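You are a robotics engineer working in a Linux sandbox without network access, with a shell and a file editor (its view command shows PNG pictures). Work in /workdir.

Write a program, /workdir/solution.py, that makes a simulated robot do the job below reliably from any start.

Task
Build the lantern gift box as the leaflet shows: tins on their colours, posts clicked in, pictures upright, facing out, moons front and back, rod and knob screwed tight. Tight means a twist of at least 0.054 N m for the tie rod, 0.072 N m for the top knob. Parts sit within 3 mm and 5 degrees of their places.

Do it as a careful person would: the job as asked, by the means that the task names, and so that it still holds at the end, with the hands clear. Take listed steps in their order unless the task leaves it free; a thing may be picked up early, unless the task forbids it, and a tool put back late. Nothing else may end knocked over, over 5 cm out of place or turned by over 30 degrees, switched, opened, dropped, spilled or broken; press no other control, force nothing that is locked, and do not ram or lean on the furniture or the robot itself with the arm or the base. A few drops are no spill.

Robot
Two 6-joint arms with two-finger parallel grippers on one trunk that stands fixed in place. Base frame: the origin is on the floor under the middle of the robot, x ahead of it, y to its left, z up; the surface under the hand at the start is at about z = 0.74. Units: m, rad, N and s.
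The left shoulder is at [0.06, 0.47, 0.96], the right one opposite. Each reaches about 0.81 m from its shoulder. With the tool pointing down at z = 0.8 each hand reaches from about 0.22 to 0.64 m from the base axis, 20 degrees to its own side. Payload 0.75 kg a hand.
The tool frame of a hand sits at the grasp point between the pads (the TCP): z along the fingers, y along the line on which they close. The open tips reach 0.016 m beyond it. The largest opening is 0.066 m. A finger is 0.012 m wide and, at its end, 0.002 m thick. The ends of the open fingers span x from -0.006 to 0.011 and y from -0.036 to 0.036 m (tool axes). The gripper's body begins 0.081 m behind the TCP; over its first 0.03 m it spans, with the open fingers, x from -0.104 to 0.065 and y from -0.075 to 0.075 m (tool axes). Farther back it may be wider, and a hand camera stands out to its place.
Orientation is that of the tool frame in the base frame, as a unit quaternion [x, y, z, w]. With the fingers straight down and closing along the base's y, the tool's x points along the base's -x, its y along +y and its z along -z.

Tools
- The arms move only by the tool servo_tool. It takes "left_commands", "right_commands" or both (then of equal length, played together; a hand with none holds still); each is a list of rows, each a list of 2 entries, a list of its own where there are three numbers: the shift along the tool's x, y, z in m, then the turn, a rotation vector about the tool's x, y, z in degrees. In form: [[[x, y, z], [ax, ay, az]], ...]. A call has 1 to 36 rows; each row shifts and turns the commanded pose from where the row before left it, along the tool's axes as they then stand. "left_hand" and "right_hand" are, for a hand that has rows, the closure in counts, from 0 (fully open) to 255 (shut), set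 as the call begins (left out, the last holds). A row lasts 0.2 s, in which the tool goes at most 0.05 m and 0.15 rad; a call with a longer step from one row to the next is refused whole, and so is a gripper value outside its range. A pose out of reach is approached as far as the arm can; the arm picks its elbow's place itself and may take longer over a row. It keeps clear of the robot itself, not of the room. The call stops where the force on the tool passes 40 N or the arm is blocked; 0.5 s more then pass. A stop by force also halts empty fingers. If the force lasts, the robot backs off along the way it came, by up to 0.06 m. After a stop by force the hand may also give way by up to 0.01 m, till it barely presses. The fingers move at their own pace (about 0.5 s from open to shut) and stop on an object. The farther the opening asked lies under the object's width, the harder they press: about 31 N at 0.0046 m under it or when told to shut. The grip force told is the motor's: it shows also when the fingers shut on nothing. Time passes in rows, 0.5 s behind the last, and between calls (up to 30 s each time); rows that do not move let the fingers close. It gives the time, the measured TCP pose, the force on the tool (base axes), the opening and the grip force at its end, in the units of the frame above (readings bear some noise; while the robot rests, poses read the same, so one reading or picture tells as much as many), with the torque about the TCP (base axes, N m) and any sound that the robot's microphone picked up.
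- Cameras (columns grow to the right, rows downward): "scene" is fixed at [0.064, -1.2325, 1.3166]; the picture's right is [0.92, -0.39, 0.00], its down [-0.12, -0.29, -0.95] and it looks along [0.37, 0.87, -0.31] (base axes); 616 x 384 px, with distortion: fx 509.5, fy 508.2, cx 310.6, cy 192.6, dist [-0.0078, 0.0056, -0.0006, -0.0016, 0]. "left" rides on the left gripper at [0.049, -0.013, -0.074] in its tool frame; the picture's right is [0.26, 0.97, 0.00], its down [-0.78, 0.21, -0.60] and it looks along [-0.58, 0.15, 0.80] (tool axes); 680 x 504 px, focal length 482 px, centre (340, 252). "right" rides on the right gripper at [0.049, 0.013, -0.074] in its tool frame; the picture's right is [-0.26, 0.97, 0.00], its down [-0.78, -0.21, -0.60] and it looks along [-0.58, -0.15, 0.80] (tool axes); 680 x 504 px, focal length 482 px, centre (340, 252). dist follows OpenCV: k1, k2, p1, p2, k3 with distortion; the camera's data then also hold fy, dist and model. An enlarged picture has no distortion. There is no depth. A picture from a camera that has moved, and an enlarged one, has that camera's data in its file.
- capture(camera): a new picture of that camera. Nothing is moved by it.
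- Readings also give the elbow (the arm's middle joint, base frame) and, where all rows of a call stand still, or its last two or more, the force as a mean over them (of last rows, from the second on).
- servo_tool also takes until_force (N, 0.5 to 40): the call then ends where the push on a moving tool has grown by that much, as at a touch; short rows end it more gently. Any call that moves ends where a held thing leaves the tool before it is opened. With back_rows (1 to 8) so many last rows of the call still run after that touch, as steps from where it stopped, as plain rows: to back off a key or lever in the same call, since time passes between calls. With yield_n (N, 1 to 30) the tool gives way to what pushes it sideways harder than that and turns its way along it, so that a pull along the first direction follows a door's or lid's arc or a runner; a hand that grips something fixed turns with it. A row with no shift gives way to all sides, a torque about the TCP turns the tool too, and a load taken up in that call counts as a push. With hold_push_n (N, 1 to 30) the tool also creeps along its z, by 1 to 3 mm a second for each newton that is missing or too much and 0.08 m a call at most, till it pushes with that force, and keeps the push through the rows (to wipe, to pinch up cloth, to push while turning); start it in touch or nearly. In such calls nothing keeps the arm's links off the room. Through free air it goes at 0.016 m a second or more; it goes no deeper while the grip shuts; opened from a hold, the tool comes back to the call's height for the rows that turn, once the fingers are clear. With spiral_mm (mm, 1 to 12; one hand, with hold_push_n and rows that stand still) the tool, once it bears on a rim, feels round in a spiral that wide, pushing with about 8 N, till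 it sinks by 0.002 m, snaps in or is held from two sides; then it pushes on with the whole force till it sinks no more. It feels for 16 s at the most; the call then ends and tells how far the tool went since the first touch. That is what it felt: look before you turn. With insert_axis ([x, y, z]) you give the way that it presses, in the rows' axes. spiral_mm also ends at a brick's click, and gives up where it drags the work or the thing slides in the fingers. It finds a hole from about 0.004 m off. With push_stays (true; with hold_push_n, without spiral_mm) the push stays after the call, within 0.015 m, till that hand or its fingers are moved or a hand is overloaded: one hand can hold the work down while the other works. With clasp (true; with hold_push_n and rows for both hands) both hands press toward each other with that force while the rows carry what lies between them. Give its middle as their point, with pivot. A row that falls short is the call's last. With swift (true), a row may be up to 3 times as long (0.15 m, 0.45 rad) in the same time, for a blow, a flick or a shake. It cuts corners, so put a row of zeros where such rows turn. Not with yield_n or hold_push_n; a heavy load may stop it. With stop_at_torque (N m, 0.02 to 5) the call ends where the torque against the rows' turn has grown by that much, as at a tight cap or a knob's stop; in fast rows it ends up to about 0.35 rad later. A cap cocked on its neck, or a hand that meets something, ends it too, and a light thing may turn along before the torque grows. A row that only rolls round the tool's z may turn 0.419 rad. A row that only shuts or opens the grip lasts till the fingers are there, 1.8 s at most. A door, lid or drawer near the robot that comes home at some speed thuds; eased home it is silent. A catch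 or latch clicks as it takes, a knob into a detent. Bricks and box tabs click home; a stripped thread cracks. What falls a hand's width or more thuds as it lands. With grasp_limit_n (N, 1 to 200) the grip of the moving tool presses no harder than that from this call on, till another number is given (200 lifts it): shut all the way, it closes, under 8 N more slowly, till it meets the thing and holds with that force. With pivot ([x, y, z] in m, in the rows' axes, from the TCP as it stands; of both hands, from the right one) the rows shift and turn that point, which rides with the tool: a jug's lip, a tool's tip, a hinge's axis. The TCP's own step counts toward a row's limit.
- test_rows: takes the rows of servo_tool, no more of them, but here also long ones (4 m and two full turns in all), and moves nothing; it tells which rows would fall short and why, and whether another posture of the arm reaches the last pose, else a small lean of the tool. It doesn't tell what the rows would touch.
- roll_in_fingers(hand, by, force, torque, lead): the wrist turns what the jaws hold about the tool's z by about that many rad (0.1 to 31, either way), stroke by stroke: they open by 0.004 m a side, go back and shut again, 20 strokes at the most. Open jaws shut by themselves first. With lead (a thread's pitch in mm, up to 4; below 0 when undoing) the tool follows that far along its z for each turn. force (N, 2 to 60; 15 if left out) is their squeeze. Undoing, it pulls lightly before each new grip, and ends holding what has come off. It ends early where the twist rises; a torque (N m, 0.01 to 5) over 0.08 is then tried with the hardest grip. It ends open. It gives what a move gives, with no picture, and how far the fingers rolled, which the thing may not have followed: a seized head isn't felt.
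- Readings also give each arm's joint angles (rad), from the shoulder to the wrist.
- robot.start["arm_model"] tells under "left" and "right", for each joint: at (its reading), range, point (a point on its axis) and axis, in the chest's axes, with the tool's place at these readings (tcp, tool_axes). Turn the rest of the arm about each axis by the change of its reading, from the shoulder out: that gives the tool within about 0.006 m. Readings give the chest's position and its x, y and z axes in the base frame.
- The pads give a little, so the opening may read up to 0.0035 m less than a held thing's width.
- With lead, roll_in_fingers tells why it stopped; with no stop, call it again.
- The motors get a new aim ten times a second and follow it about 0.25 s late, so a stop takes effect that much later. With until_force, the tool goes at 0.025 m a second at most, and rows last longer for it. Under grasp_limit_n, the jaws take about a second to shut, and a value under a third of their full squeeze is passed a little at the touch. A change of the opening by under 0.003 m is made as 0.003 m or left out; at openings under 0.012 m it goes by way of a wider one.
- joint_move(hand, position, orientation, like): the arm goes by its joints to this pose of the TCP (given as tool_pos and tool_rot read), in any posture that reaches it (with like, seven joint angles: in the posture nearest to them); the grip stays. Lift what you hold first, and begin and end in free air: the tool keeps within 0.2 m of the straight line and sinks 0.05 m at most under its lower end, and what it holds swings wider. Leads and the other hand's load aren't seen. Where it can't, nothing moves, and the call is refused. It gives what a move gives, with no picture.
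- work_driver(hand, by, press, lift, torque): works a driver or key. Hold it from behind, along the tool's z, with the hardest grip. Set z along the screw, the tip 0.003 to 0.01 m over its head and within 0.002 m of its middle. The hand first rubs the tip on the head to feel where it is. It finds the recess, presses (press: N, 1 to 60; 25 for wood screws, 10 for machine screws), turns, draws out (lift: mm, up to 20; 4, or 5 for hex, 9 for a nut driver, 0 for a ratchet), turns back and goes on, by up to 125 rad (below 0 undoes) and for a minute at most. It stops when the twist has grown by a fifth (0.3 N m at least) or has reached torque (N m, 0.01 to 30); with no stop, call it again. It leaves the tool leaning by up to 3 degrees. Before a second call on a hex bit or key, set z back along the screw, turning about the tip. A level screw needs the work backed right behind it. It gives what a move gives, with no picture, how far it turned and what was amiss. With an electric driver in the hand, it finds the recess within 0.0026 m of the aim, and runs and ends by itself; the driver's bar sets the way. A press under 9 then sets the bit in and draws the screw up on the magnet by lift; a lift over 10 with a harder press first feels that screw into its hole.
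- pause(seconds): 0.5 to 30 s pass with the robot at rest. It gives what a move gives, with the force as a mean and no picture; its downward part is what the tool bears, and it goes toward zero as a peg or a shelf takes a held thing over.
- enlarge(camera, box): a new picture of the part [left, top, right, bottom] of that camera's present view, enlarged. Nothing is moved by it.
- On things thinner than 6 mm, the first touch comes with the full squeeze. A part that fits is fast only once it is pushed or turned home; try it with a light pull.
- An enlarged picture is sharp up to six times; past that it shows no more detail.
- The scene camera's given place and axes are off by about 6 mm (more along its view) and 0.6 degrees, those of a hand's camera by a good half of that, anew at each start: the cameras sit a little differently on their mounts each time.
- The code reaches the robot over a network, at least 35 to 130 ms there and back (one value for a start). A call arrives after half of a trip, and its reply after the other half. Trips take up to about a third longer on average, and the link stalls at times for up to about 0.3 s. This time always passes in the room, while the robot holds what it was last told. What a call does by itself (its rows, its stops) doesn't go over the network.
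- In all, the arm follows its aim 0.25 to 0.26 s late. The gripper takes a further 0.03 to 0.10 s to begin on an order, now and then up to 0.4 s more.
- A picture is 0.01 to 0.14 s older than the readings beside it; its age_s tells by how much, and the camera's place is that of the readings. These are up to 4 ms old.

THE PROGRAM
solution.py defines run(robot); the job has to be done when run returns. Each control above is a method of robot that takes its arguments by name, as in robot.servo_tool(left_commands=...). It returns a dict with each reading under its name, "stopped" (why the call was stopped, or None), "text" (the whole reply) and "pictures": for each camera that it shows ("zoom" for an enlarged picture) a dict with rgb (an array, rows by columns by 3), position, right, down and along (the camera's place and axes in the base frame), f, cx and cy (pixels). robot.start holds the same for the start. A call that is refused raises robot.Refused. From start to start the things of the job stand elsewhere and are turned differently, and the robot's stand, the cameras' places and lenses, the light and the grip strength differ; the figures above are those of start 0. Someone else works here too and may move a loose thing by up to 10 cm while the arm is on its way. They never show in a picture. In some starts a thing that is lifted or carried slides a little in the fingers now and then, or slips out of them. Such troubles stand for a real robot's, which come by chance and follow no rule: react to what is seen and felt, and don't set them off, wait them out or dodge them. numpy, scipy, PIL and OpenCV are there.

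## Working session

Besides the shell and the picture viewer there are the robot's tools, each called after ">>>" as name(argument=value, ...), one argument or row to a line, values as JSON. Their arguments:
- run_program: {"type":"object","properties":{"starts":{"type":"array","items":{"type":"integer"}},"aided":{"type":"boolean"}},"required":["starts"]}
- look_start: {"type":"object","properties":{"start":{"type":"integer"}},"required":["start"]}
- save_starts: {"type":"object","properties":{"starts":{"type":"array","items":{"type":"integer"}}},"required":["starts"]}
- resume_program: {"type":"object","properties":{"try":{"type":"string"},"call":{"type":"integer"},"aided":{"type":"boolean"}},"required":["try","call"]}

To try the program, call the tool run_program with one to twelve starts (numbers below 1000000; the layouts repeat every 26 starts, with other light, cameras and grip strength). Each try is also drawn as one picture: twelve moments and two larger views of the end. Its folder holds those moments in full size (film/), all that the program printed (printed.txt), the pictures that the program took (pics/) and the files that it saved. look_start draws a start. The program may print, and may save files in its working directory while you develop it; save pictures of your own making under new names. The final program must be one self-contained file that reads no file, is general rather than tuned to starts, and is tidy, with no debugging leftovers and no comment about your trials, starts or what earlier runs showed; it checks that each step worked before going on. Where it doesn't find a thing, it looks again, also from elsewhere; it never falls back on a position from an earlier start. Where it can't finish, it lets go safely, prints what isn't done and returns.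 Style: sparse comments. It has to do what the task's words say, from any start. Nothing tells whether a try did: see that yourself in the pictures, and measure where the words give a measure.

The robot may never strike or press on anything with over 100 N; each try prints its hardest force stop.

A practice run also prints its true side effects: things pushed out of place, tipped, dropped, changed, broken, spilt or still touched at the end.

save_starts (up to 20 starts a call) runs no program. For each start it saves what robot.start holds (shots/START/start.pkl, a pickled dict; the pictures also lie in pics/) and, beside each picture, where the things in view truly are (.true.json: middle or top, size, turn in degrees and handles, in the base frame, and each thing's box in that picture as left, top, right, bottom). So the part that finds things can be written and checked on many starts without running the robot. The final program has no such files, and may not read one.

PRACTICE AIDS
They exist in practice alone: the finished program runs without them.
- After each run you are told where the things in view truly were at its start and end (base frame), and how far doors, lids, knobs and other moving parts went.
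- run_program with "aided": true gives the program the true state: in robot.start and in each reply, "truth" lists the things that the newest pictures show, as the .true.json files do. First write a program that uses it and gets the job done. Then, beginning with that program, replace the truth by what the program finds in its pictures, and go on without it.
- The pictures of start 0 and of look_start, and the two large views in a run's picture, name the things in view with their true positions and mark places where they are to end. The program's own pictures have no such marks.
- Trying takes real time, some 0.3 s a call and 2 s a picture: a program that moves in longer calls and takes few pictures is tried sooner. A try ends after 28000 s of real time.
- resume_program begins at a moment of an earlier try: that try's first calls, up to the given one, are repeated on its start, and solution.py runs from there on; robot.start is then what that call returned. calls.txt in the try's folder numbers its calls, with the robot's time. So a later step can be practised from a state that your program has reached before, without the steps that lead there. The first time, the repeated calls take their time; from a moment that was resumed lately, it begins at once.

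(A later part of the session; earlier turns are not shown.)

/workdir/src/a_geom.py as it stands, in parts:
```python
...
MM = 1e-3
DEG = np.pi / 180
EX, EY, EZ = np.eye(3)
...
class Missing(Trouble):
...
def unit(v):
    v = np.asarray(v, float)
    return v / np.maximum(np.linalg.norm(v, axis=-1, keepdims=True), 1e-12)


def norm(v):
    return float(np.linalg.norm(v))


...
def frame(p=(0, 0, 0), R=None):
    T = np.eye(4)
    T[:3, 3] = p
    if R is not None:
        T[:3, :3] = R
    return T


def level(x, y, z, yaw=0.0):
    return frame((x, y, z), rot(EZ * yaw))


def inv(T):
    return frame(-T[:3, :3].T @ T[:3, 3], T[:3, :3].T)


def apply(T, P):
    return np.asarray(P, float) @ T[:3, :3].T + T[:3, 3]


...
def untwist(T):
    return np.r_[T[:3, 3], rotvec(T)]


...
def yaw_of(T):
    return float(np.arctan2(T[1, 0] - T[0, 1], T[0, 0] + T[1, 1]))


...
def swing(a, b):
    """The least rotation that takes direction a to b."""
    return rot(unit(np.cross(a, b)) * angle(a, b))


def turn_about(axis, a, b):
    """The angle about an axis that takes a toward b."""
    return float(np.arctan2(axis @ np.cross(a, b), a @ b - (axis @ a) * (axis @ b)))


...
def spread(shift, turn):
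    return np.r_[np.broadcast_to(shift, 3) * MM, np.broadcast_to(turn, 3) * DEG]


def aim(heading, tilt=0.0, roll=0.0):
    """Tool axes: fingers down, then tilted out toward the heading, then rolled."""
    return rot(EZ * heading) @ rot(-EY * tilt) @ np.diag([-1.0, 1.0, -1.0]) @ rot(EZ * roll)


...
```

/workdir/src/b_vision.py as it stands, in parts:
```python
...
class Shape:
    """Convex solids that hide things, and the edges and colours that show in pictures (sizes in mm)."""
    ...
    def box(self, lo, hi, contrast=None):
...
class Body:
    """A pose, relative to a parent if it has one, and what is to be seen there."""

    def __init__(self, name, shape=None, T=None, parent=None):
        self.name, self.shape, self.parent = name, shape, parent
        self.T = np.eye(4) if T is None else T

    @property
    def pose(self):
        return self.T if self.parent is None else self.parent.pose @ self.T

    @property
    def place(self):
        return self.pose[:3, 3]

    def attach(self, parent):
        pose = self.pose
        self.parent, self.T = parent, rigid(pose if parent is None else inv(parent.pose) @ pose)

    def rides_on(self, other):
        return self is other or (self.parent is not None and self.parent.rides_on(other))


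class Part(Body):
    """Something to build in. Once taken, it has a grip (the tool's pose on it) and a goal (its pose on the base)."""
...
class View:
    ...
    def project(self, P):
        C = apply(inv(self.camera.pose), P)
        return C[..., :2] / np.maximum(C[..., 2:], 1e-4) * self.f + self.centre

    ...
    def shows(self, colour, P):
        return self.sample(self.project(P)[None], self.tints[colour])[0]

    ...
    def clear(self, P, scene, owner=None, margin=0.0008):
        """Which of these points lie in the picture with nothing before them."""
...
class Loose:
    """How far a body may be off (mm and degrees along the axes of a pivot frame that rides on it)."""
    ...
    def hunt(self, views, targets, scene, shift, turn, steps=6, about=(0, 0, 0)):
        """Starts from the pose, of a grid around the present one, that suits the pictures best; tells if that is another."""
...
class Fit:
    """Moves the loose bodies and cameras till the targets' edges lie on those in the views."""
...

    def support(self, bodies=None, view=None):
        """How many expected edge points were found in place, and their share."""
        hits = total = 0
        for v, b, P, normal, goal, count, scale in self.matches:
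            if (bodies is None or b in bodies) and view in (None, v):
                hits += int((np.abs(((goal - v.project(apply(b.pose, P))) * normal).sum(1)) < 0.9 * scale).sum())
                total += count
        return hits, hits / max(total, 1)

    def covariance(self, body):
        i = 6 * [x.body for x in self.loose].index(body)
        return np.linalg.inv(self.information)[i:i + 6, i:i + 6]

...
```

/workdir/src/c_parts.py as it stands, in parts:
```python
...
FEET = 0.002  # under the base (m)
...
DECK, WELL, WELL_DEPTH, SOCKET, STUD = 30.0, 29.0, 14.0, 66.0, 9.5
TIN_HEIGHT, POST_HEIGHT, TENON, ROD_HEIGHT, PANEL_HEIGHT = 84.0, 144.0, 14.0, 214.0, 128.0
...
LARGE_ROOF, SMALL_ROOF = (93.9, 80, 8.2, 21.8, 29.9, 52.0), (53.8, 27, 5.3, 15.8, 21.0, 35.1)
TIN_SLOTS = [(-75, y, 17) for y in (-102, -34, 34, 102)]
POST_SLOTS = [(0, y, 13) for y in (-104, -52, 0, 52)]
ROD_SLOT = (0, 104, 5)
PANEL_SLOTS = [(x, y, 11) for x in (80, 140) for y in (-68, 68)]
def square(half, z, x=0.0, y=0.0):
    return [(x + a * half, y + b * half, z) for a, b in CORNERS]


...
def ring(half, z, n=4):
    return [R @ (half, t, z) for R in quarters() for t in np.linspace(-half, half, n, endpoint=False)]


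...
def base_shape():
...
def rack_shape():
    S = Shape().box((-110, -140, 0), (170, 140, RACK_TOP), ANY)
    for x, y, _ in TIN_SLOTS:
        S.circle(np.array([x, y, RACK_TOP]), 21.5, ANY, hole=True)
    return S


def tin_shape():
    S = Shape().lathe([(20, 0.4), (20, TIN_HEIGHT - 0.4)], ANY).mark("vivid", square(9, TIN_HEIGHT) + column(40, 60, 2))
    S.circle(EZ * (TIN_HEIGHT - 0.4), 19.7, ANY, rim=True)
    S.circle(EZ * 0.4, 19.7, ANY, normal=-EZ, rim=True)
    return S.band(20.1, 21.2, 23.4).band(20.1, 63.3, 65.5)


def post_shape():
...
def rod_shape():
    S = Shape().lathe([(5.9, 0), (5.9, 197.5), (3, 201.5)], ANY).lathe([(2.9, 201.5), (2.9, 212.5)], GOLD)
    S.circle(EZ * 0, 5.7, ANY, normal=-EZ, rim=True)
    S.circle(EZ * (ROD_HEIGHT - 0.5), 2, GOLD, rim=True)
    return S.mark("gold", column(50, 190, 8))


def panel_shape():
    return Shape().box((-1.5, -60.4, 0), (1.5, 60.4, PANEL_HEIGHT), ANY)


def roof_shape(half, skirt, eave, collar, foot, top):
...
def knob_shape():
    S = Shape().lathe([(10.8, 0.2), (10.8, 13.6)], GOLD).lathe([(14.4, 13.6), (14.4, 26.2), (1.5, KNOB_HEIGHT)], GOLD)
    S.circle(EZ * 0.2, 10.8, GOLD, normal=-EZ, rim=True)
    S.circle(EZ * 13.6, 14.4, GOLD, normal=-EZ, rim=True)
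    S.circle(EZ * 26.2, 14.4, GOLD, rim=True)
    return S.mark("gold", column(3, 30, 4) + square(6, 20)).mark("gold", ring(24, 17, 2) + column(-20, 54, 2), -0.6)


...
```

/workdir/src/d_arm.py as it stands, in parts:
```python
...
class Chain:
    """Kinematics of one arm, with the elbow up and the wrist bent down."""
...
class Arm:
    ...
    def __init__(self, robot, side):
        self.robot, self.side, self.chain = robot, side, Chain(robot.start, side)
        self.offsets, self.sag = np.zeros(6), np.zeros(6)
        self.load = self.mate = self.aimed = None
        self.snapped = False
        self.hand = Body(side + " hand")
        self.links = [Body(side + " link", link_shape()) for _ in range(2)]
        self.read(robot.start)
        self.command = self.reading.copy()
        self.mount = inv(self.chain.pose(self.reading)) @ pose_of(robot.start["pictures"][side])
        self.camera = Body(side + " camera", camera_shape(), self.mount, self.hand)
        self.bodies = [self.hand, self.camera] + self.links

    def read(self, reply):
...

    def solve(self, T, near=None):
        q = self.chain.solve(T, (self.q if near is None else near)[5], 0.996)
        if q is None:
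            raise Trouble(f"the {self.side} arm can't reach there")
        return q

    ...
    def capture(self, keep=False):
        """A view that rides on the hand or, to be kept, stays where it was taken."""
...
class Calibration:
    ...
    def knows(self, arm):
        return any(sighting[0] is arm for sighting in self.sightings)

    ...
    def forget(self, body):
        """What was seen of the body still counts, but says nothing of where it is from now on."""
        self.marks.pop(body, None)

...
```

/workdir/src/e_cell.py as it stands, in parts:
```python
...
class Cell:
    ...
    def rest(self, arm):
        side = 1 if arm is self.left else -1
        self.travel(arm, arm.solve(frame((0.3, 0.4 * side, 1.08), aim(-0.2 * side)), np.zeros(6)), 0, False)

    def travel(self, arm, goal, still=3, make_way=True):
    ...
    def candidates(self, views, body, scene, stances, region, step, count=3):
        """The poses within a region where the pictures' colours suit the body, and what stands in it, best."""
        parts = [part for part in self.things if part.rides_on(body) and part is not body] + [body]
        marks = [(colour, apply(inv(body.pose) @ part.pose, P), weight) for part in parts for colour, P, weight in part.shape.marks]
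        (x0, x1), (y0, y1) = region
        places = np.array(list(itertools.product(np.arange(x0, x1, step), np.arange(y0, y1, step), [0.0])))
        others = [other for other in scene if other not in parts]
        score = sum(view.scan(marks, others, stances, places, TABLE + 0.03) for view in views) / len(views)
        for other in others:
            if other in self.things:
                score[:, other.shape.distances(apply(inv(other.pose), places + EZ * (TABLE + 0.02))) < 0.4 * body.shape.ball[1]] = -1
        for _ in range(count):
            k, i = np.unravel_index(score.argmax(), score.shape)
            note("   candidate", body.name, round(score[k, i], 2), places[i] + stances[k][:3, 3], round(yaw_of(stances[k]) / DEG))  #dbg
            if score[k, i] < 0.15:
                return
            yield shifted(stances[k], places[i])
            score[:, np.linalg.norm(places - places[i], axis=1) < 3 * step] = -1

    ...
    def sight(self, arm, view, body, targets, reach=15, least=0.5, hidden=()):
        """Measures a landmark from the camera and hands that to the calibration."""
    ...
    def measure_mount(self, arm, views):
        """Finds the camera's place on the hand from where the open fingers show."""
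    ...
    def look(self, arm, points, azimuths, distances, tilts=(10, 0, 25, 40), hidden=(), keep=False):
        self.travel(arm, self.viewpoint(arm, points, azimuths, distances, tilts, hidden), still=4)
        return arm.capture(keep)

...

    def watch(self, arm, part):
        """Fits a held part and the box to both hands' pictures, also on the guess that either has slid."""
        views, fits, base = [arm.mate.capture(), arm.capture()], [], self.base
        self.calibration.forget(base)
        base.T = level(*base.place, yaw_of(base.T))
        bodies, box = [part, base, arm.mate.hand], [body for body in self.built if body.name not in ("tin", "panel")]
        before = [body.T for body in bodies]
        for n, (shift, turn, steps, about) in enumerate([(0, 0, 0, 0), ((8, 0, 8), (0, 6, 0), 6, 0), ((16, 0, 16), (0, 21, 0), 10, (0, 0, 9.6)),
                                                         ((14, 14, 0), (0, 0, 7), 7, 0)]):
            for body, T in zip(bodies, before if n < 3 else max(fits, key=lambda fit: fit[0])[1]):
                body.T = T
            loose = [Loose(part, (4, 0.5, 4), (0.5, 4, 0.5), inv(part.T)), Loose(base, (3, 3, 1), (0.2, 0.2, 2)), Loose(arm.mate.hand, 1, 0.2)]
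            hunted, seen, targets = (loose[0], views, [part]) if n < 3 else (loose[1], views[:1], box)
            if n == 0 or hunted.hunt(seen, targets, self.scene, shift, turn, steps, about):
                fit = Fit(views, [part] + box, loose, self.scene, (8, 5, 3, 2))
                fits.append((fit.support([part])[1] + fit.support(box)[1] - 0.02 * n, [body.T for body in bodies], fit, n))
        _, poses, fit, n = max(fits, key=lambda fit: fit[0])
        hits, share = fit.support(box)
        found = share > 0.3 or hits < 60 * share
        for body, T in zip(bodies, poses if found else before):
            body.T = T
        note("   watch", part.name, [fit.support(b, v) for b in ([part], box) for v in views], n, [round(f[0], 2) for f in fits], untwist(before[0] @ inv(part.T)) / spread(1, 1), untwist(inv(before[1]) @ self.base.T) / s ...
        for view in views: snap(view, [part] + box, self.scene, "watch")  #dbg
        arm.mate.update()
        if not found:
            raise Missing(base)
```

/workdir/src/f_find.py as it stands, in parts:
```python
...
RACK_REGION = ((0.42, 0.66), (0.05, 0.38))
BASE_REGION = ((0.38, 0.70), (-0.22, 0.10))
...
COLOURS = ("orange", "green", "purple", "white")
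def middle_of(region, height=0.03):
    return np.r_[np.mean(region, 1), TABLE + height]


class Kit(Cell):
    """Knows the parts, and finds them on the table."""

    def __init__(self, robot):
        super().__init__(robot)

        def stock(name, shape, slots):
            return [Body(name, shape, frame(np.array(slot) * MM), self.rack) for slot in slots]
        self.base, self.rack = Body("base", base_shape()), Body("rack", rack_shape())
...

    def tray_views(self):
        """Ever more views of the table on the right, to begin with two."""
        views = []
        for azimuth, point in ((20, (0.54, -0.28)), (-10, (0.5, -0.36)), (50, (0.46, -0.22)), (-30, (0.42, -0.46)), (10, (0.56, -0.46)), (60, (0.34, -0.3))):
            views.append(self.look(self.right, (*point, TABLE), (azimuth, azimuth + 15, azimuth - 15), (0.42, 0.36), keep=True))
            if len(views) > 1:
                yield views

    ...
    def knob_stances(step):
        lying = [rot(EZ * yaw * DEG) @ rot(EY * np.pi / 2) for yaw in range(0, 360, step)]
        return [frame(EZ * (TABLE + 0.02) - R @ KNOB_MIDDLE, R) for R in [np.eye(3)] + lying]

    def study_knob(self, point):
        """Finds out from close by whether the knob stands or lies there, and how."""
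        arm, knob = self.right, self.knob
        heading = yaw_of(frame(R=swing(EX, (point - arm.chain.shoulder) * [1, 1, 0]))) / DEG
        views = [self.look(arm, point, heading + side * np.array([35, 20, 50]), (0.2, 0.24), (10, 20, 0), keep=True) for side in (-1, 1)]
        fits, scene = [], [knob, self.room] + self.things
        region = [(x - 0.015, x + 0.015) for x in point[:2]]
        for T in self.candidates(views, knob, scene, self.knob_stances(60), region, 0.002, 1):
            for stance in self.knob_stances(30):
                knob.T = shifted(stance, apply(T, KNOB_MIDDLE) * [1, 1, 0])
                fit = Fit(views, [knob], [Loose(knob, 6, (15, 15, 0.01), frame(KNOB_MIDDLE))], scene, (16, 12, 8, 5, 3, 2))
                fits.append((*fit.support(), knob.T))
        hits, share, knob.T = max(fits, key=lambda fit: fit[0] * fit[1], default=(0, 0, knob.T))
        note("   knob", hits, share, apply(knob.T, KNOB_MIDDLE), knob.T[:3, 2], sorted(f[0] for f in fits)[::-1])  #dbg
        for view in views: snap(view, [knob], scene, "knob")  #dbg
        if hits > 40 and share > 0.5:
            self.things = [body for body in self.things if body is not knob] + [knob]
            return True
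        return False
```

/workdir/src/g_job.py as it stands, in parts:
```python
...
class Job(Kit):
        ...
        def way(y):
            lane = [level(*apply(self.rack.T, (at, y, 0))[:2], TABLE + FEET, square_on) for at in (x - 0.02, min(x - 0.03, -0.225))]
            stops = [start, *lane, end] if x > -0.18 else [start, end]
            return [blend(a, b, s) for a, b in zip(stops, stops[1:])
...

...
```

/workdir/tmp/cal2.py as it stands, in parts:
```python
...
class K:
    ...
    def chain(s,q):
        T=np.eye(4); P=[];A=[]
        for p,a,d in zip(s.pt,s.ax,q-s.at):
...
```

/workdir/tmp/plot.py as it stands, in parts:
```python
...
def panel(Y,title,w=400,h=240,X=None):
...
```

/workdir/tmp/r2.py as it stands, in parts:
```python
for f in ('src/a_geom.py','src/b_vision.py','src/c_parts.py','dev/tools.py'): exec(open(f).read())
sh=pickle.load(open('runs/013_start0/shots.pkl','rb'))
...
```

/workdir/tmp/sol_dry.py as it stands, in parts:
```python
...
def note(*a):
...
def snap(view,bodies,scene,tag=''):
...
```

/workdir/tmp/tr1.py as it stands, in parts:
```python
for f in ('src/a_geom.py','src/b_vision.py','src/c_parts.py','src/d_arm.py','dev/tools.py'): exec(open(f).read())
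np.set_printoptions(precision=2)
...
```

```bash
cd /workdir && cat > tmp/ed.py <<'E'
def sub(f,a,b,n=1):
    s=open(f).read(); assert s.count(a)>=1,(f,a); assert n==0 or s.count(a)==n,(f,a,s.count(a)); open(f,'w').write(s.replace(a,b))
def between(f,a,b,new):
    s=open(f).read(); i=s.index(a); j=s.index(b,i) if b else len(s); open(f,'w').write(s[:i]+new+s[j:])
E
python - <<'E'
exec(open('tmp/ed.py').read())
f='src/e_cell.py'
sub(f,'''        hits, share = fit.support(box)
        found = share > 0.3 or hits < 60 * share
''','''        found = fit.support(box)[1] > 0.3 or fit.expected(box) < 60
''')
sub(f,'''        (x0, x1), (y0, y1) = region
''','''        if not marks:
            return
        (x0, x1), (y0, y1) = region
''')
sub(f,'''        parts = [part for part in self.things if part.rides_on(body) and part is not body] + [body]
''','''        parts = [part for part in self.family(body) if part is not body] + [body]
''')
between(f,'''    @property
    def built''','    def watch(','''    def family(self, body, but=()):
        return [other for other in self.things if other.rides_on(body) and other.name not in but]

''')
sub(f,'''[body for body in self.built if body.name not in ("tin", "panel")]''','''self.family(base, ("tin", "panel"))''')
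f='src/b_vision.py'
between(f,'    def support(','    def covariance','''    def expected(self, bodies):
        return sum(count for _, body, _, _, _, count, _ in self.matches if body in bodies)

    def support(self, bodies=None, view=None):
        """How many expected edge points were found in place, and their share."""
        hits = total = 0
        for v, b, P, normal, goal, count, scale in self.matches:
            if (bodies is None or b in bodies) and view in (None, v):
                hits += int((np.abs(((goal - v.project(apply(b.pose, P))) * normal).sum(1)) < 0.9 * scale).sum())
                total += count
        return hits, hits / max(total, 1)

''')
f='src/d_arm.py'
sub(f,'''        self.robot, self.side, self.chain = robot, side, Chain(robot.start, side)
''','''        self.robot, self.side, self.chain = robot, side, Chain(robot.start, side)
        self.sign = 1 if side == "left" else -1
''')
sub(f,'''    def solve(self, T, near=None):''','''    def heading(self, point):
        """The direction from the shoulder to a point, in degrees."""
        return turn_about(EZ, EX, point - self.chain.shoulder) / DEG

    def solve(self, T, near=None):''')
f='src/e_cell.py'
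sub(f,'''        side = 1 if arm is self.left else -1
        self.travel(arm, arm.solve(frame((0.3, 0.4 * side, 1.08), aim(-0.2 * side)), np.zeros(6)), 0, False)
''','''        goal = arm.solve(frame((0.3, 0.4 * arm.sign, 1.08), aim(-0.2 * arm.sign)), np.zeros(6))
        if np.abs(goal - arm.q).max() > 0.08:
            self.travel(arm, goal, 0, False)
''')

f='src/f_find.py'
between(f,'class Kit','    def tray_views','''def around(point, reach):
    return [(x - reach, x + reach) for x in point[:2]]


class Kit(Cell):
    """Knows the parts, and finds them on the table."""

    def __init__(self, robot):
        super().__init__(robot)

        def stock(name, shape, width, slots):
            return [Part(name, shape, width, slot, self.rack) for slot in slots]
        self.base, self.rack = Body("base", base_shape()), Body("rack", rack_shape())
        self.tins, self.posts = stock("tin", tin_shape(), 40, TIN_SLOTS), stock("post", post_shape(), 18, POST_SLOTS)
        self.panels, (self.rod,) = stock("panel", panel_shape(), 2, PANEL_SLOTS), stock("rod", rod_shape(), 12, [ROD_SLOT])
        self.roofs = [Part(name, roof_shape(*size), 2 * size[3]) for name, size in (("large roof", LARGE_ROOF), ("small roof", SMALL_ROOF))]
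        self.knob = Part("knob", knob_shape(), 29)
        self.wells = self.front = self.moons = self.rack_home = None

    def discover(self, arm, body, yaws, region, hidden=()):
        """Finds the base or the rack anew, which needs no calibrated arm."""
        self.calibration.forget(body)
        self.rest(arm.mate)
        before, middle, targets = body.T, middle_of(region, 0.05), self.family(body, ["panel"])
        stances = [level(0, 0, body.place[2], yaw * DEG) for yaw in yaws]
        scene = [other for other in self.scene if other not in hidden]

        def guesses(view):
            yield from self.candidates([view], body, scene, stances, region, 0.006)
            for reach in (40, 120):
                body.T = before
                Loose(body, 1, 1).hunt([view], targets, scene, (reach, reach, 0), (0, 0, 18), 12)
                yield body.T
        for azimuth in arm.heading(middle) - arm.sign * np.array([0, 25, -25, 45]):
            view = self.look(arm, middle, azimuth + np.array([0, 15, -15, 35, -35]), (0.42, 0.37, 0.3), (0, 10, 20), [*hidden, *self.family(body)])
            if not self.calibration.knows(arm):
                self.measure_mount(arm, [view])
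            for body.T in guesses(view):
                if self.sight(arm, view, body, targets, 46, 0.55, hidden):
                    self.calibration.solve()
                    return view
            body.T = before
        raise Missing(body, "is nowhere to be seen")

    def relocate(self, body):
        """Finds the base or the rack near where it was, turned much the same way."""
        arm = self.left if body is self.rack or self.right.load is not None else self.right
        self.discover(arm, body, yaw_of(body.T) / DEG + np.arange(-30, 31, 5), around(body.place, 0.14))

    def calibrate(self, arm, body, targets, focus, looks, least):
        """Sights a landmark from several sides; returns the views in which it was found."""
        views, failed = [], False
        for azimuths, distance, tilts in looks:
            try:
                view = self.look(arm, apply(body.T, focus), azimuths, (distance, distance + 0.05, distance + 0.12), tilts)
            except NoView:
                continue
            if self.sight(arm, view, body, targets, 60):
                self.calibration.solve()
                views.append(view)
            elif failed:
                raise Missing(body)
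            else:
                failed = True
        if len(views) < least:
            raise Missing(body, "isn't clearly seen")
        return views

    def survey_rack(self):
        arm, rack, views = self.left, self.rack, []
        targets = [rack, self.rod] + self.tins + self.posts + self.panels[:2]
        if not self.calibration.knows(arm):
            unknown = Body("unknown", Shape().box((380, 0, 740), (750, 520, 970)))
            rack.T, self.things = level(*middle_of(RACK_REGION, 0)), [unknown] + targets + self.panels[2:]
            views.append(self.discover(arm, rack, range(-21, 22, 3), RACK_REGION, [unknown]))
        self.things = targets + self.panels[2:]
        looks = [((-85, -70), 0.33, (10,)), ((-40,), 0.3, (30, 20)), ((15, 0), 0.36, (25, 10)), ((-25,), 0.33, (0,))]
        views += self.calibrate(arm, rack, targets, (-0.02, 0, 0.08), looks, 3)
        self.measure_mount(arm, views)
        self.calibration.solve()
        patch = np.array(square(8, TIN_HEIGHT) + [p for z in (35, 50, 74) for p in square(14.4, z) + ring(20.4, z, 2)[1::2]]) * MM
        self.tins = [self.tins[i] for i in self.sort_colours(arm, rack, [apply(tin.pose, patch) for tin in self.tins])]
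        face = np.array([(-1.6, y, z) for y in (-45, -35, 35, 45) for z in (70, 90, 105, 115)]) * MM
        for (blue,) in self.tally(arm, rack, ["blue"], [apply(panel.pose, face) for panel in self.panels]):
            if np.diff(np.sort(blue))[1] > 0.25:
                self.moons = [self.panels[i] for i in np.argsort(blue)[2:]]
                return

    def survey_base(self):
        arm, base, views = self.right, self.base, []
        if not self.calibration.knows(arm):
            base.T, self.things = level(*middle_of(BASE_REGION, FEET)), self.family(self.rack) + [base]
            views.append(self.discover(arm, base, range(0, 90, 5), BASE_REGION))
        self.rest(self.left)
        looks = [((100, 85), 0.3, (10, 20)), ((-5, 10), 0.3, (20, 10)), ((50,), 0.24, (35, 25)), ((45,), 0.28, (0, 10))]
        views += self.calibrate(arm, base, [base], EZ * DECK * MM, looks, 3)
        self.measure_mount(arm, views)
        self.calibration.solve()
        self.orient_base()
        self.rest(arm)
        self.calibrate(self.left, base, [base], EZ * DECK * MM, [((-70, -55, -45), 0.32, (15, 25, 35)), ((-95, -85, -60), 0.34, (25, 35, 15, 45))], 1)
        self.rest(self.left)

    def orient_base(self):
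        """Finds each colour's well. The front, with the label, is the side of the orange and the green one."""
        wells = np.array(square(WELL, DECK - WELL_DEPTH)) * MM
        floors = [apply(self.base.pose, well + np.array(square(3, WELL_DEPTH + 0.5)) * MM) for well in wells]
        self.wells = wells[self.sort_colours(self.right, self.base, floors)]
        self.front = unit((self.wells[0] + self.wells[1]) * [1, 1, 0])
        if norm(self.front) < 0.5:
            raise Missing(self.base, "isn't coloured as in the leaflet")

    def tally(self, arm, body, colours, patches):
        """The share of each colour in each patch of points on a body, from ever more views."""
        shares, counts, points = np.zeros((len(colours), len(patches))), np.zeros(len(patches)), np.vstack(patches)
        for n, turn in enumerate((0, 15, -15, 40, -40)):
            azimuths = arm.heading(points.mean(0)) + turn + np.array([0, 10, -10])
            view = self.look(arm, points, azimuths, (0.3, 0.35, 0.26)) if n else arm.capture()
            for i, P in enumerate(patches):
                P = P[view.clear(P, self.scene, margin=0.0)]
                if len(P):
                    counts[i] += len(P)
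                    shares[:, i] += [view.shows(colour, P).sum() for colour in colours]
            if counts.min() >= 3:
                note("   tally", colours, (shares / counts).round(2).tolist(), counts)  #dbg
                yield shares / counts
        raise Missing(body, "doesn't show its colours")

    def sort_colours(self, arm, body, patches):
        """Which of four patches has each of the tins' colours."""
        for shares in self.tally(arm, body, COLOURS[:3], patches):
            scores = sorted((shares[range(3), order[:3]].sum(), order) for order in itertools.permutations(range(4)))
            if scores[-1][0] - scores[-2][0] > 0.25:
                return list(scores[-1][1])

    def follow_rack(self, view):
        """The rack is light and shifts a little whenever something is drawn from it."""
        rack, before, targets = self.rack, self.rack.T, self.family(self.rack, ["panel"])
        self.calibration.forget(rack)
        fits = []
        for reach in (0, 9):
            rack.T = before
            if not reach or Loose(rack, 1, 1).hunt([view], targets, self.scene, (reach, reach, 0), (0, 0, 3)):
                fit = Fit([view], targets, [Loose(rack, (2, 2, 0.3), (0.05, 0.05, 1))], self.scene, (8, 5, 3, 2))
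                hits, share = fit.support()
                fits.append(((share - 0.01 * reach) * (hits > 60), level(*rack.place[:2], before[2, 3], yaw_of(rack.T))))
                note("   rack", reach, fit.support(), untwist(inv(before) @ rack.T) / spread(1, 1))  #dbg
        share, T = max(fits, key=lambda fit: fit[0])
        rack.T = T if share > 0.45 else before

    def confirm(self, arm, part):
        """Makes sure that a thing is within a few millimetres of where it is thought to be, and measures it anew if it is loose."""
        view, before, stocked = arm.capture(), part.T, part.parent is self.rack
        if stocked:
            self.follow_rack(view)
        if stocked and part.name == "panel":
            Loose(part, 1, 1).hunt([view], [part], self.scene, (0, 5, 0), (0, 6, 0), 8)
        else:
            Loose(part, 1, 1).hunt([view], [part], self.scene, (6, 6, 0), 0, 4)
        fit = Fit([view], [part], [Loose(part, (2, 2, 0.7), (0.5, 0.5, 1.5))], self.scene, (10, 6, 3, 2))
        hits, share = fit.support()
        note("   confirm", part.name, fit.support(), untwist(inv(before) @ part.T) / spread(1, 1))  #dbg
        snap(view, self.family(self.rack) if stocked else [part], self.scene, "take")  #dbg
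        found = hits > 25 and share > (0.35 if part.parent else 0.5)
        if not found or part.parent or part in (self.base, self.rack):
            part.T = before
        if not found:
            raise Missing(part)

''')
sub(f,'''        heading = yaw_of(frame(R=swing(EX, (point - arm.chain.shoulder) * [1, 1, 0]))) / DEG
        views = [self.look(arm, point, heading + side''','''        views = [self.look(arm, point, arm.heading(point) + side''')
sub(f,'''        region = [(x - 0.015, x + 0.015) for x in point[:2]]
        for T in self.candidates(views, knob, scene, self.knob_stances(60), region, 0.002, 1):''','''        for T in self.candidates(views, knob, scene, self.knob_stances(60), around(point, 0.015), 0.002, 1):''')
E
```

```text
(no output)
```

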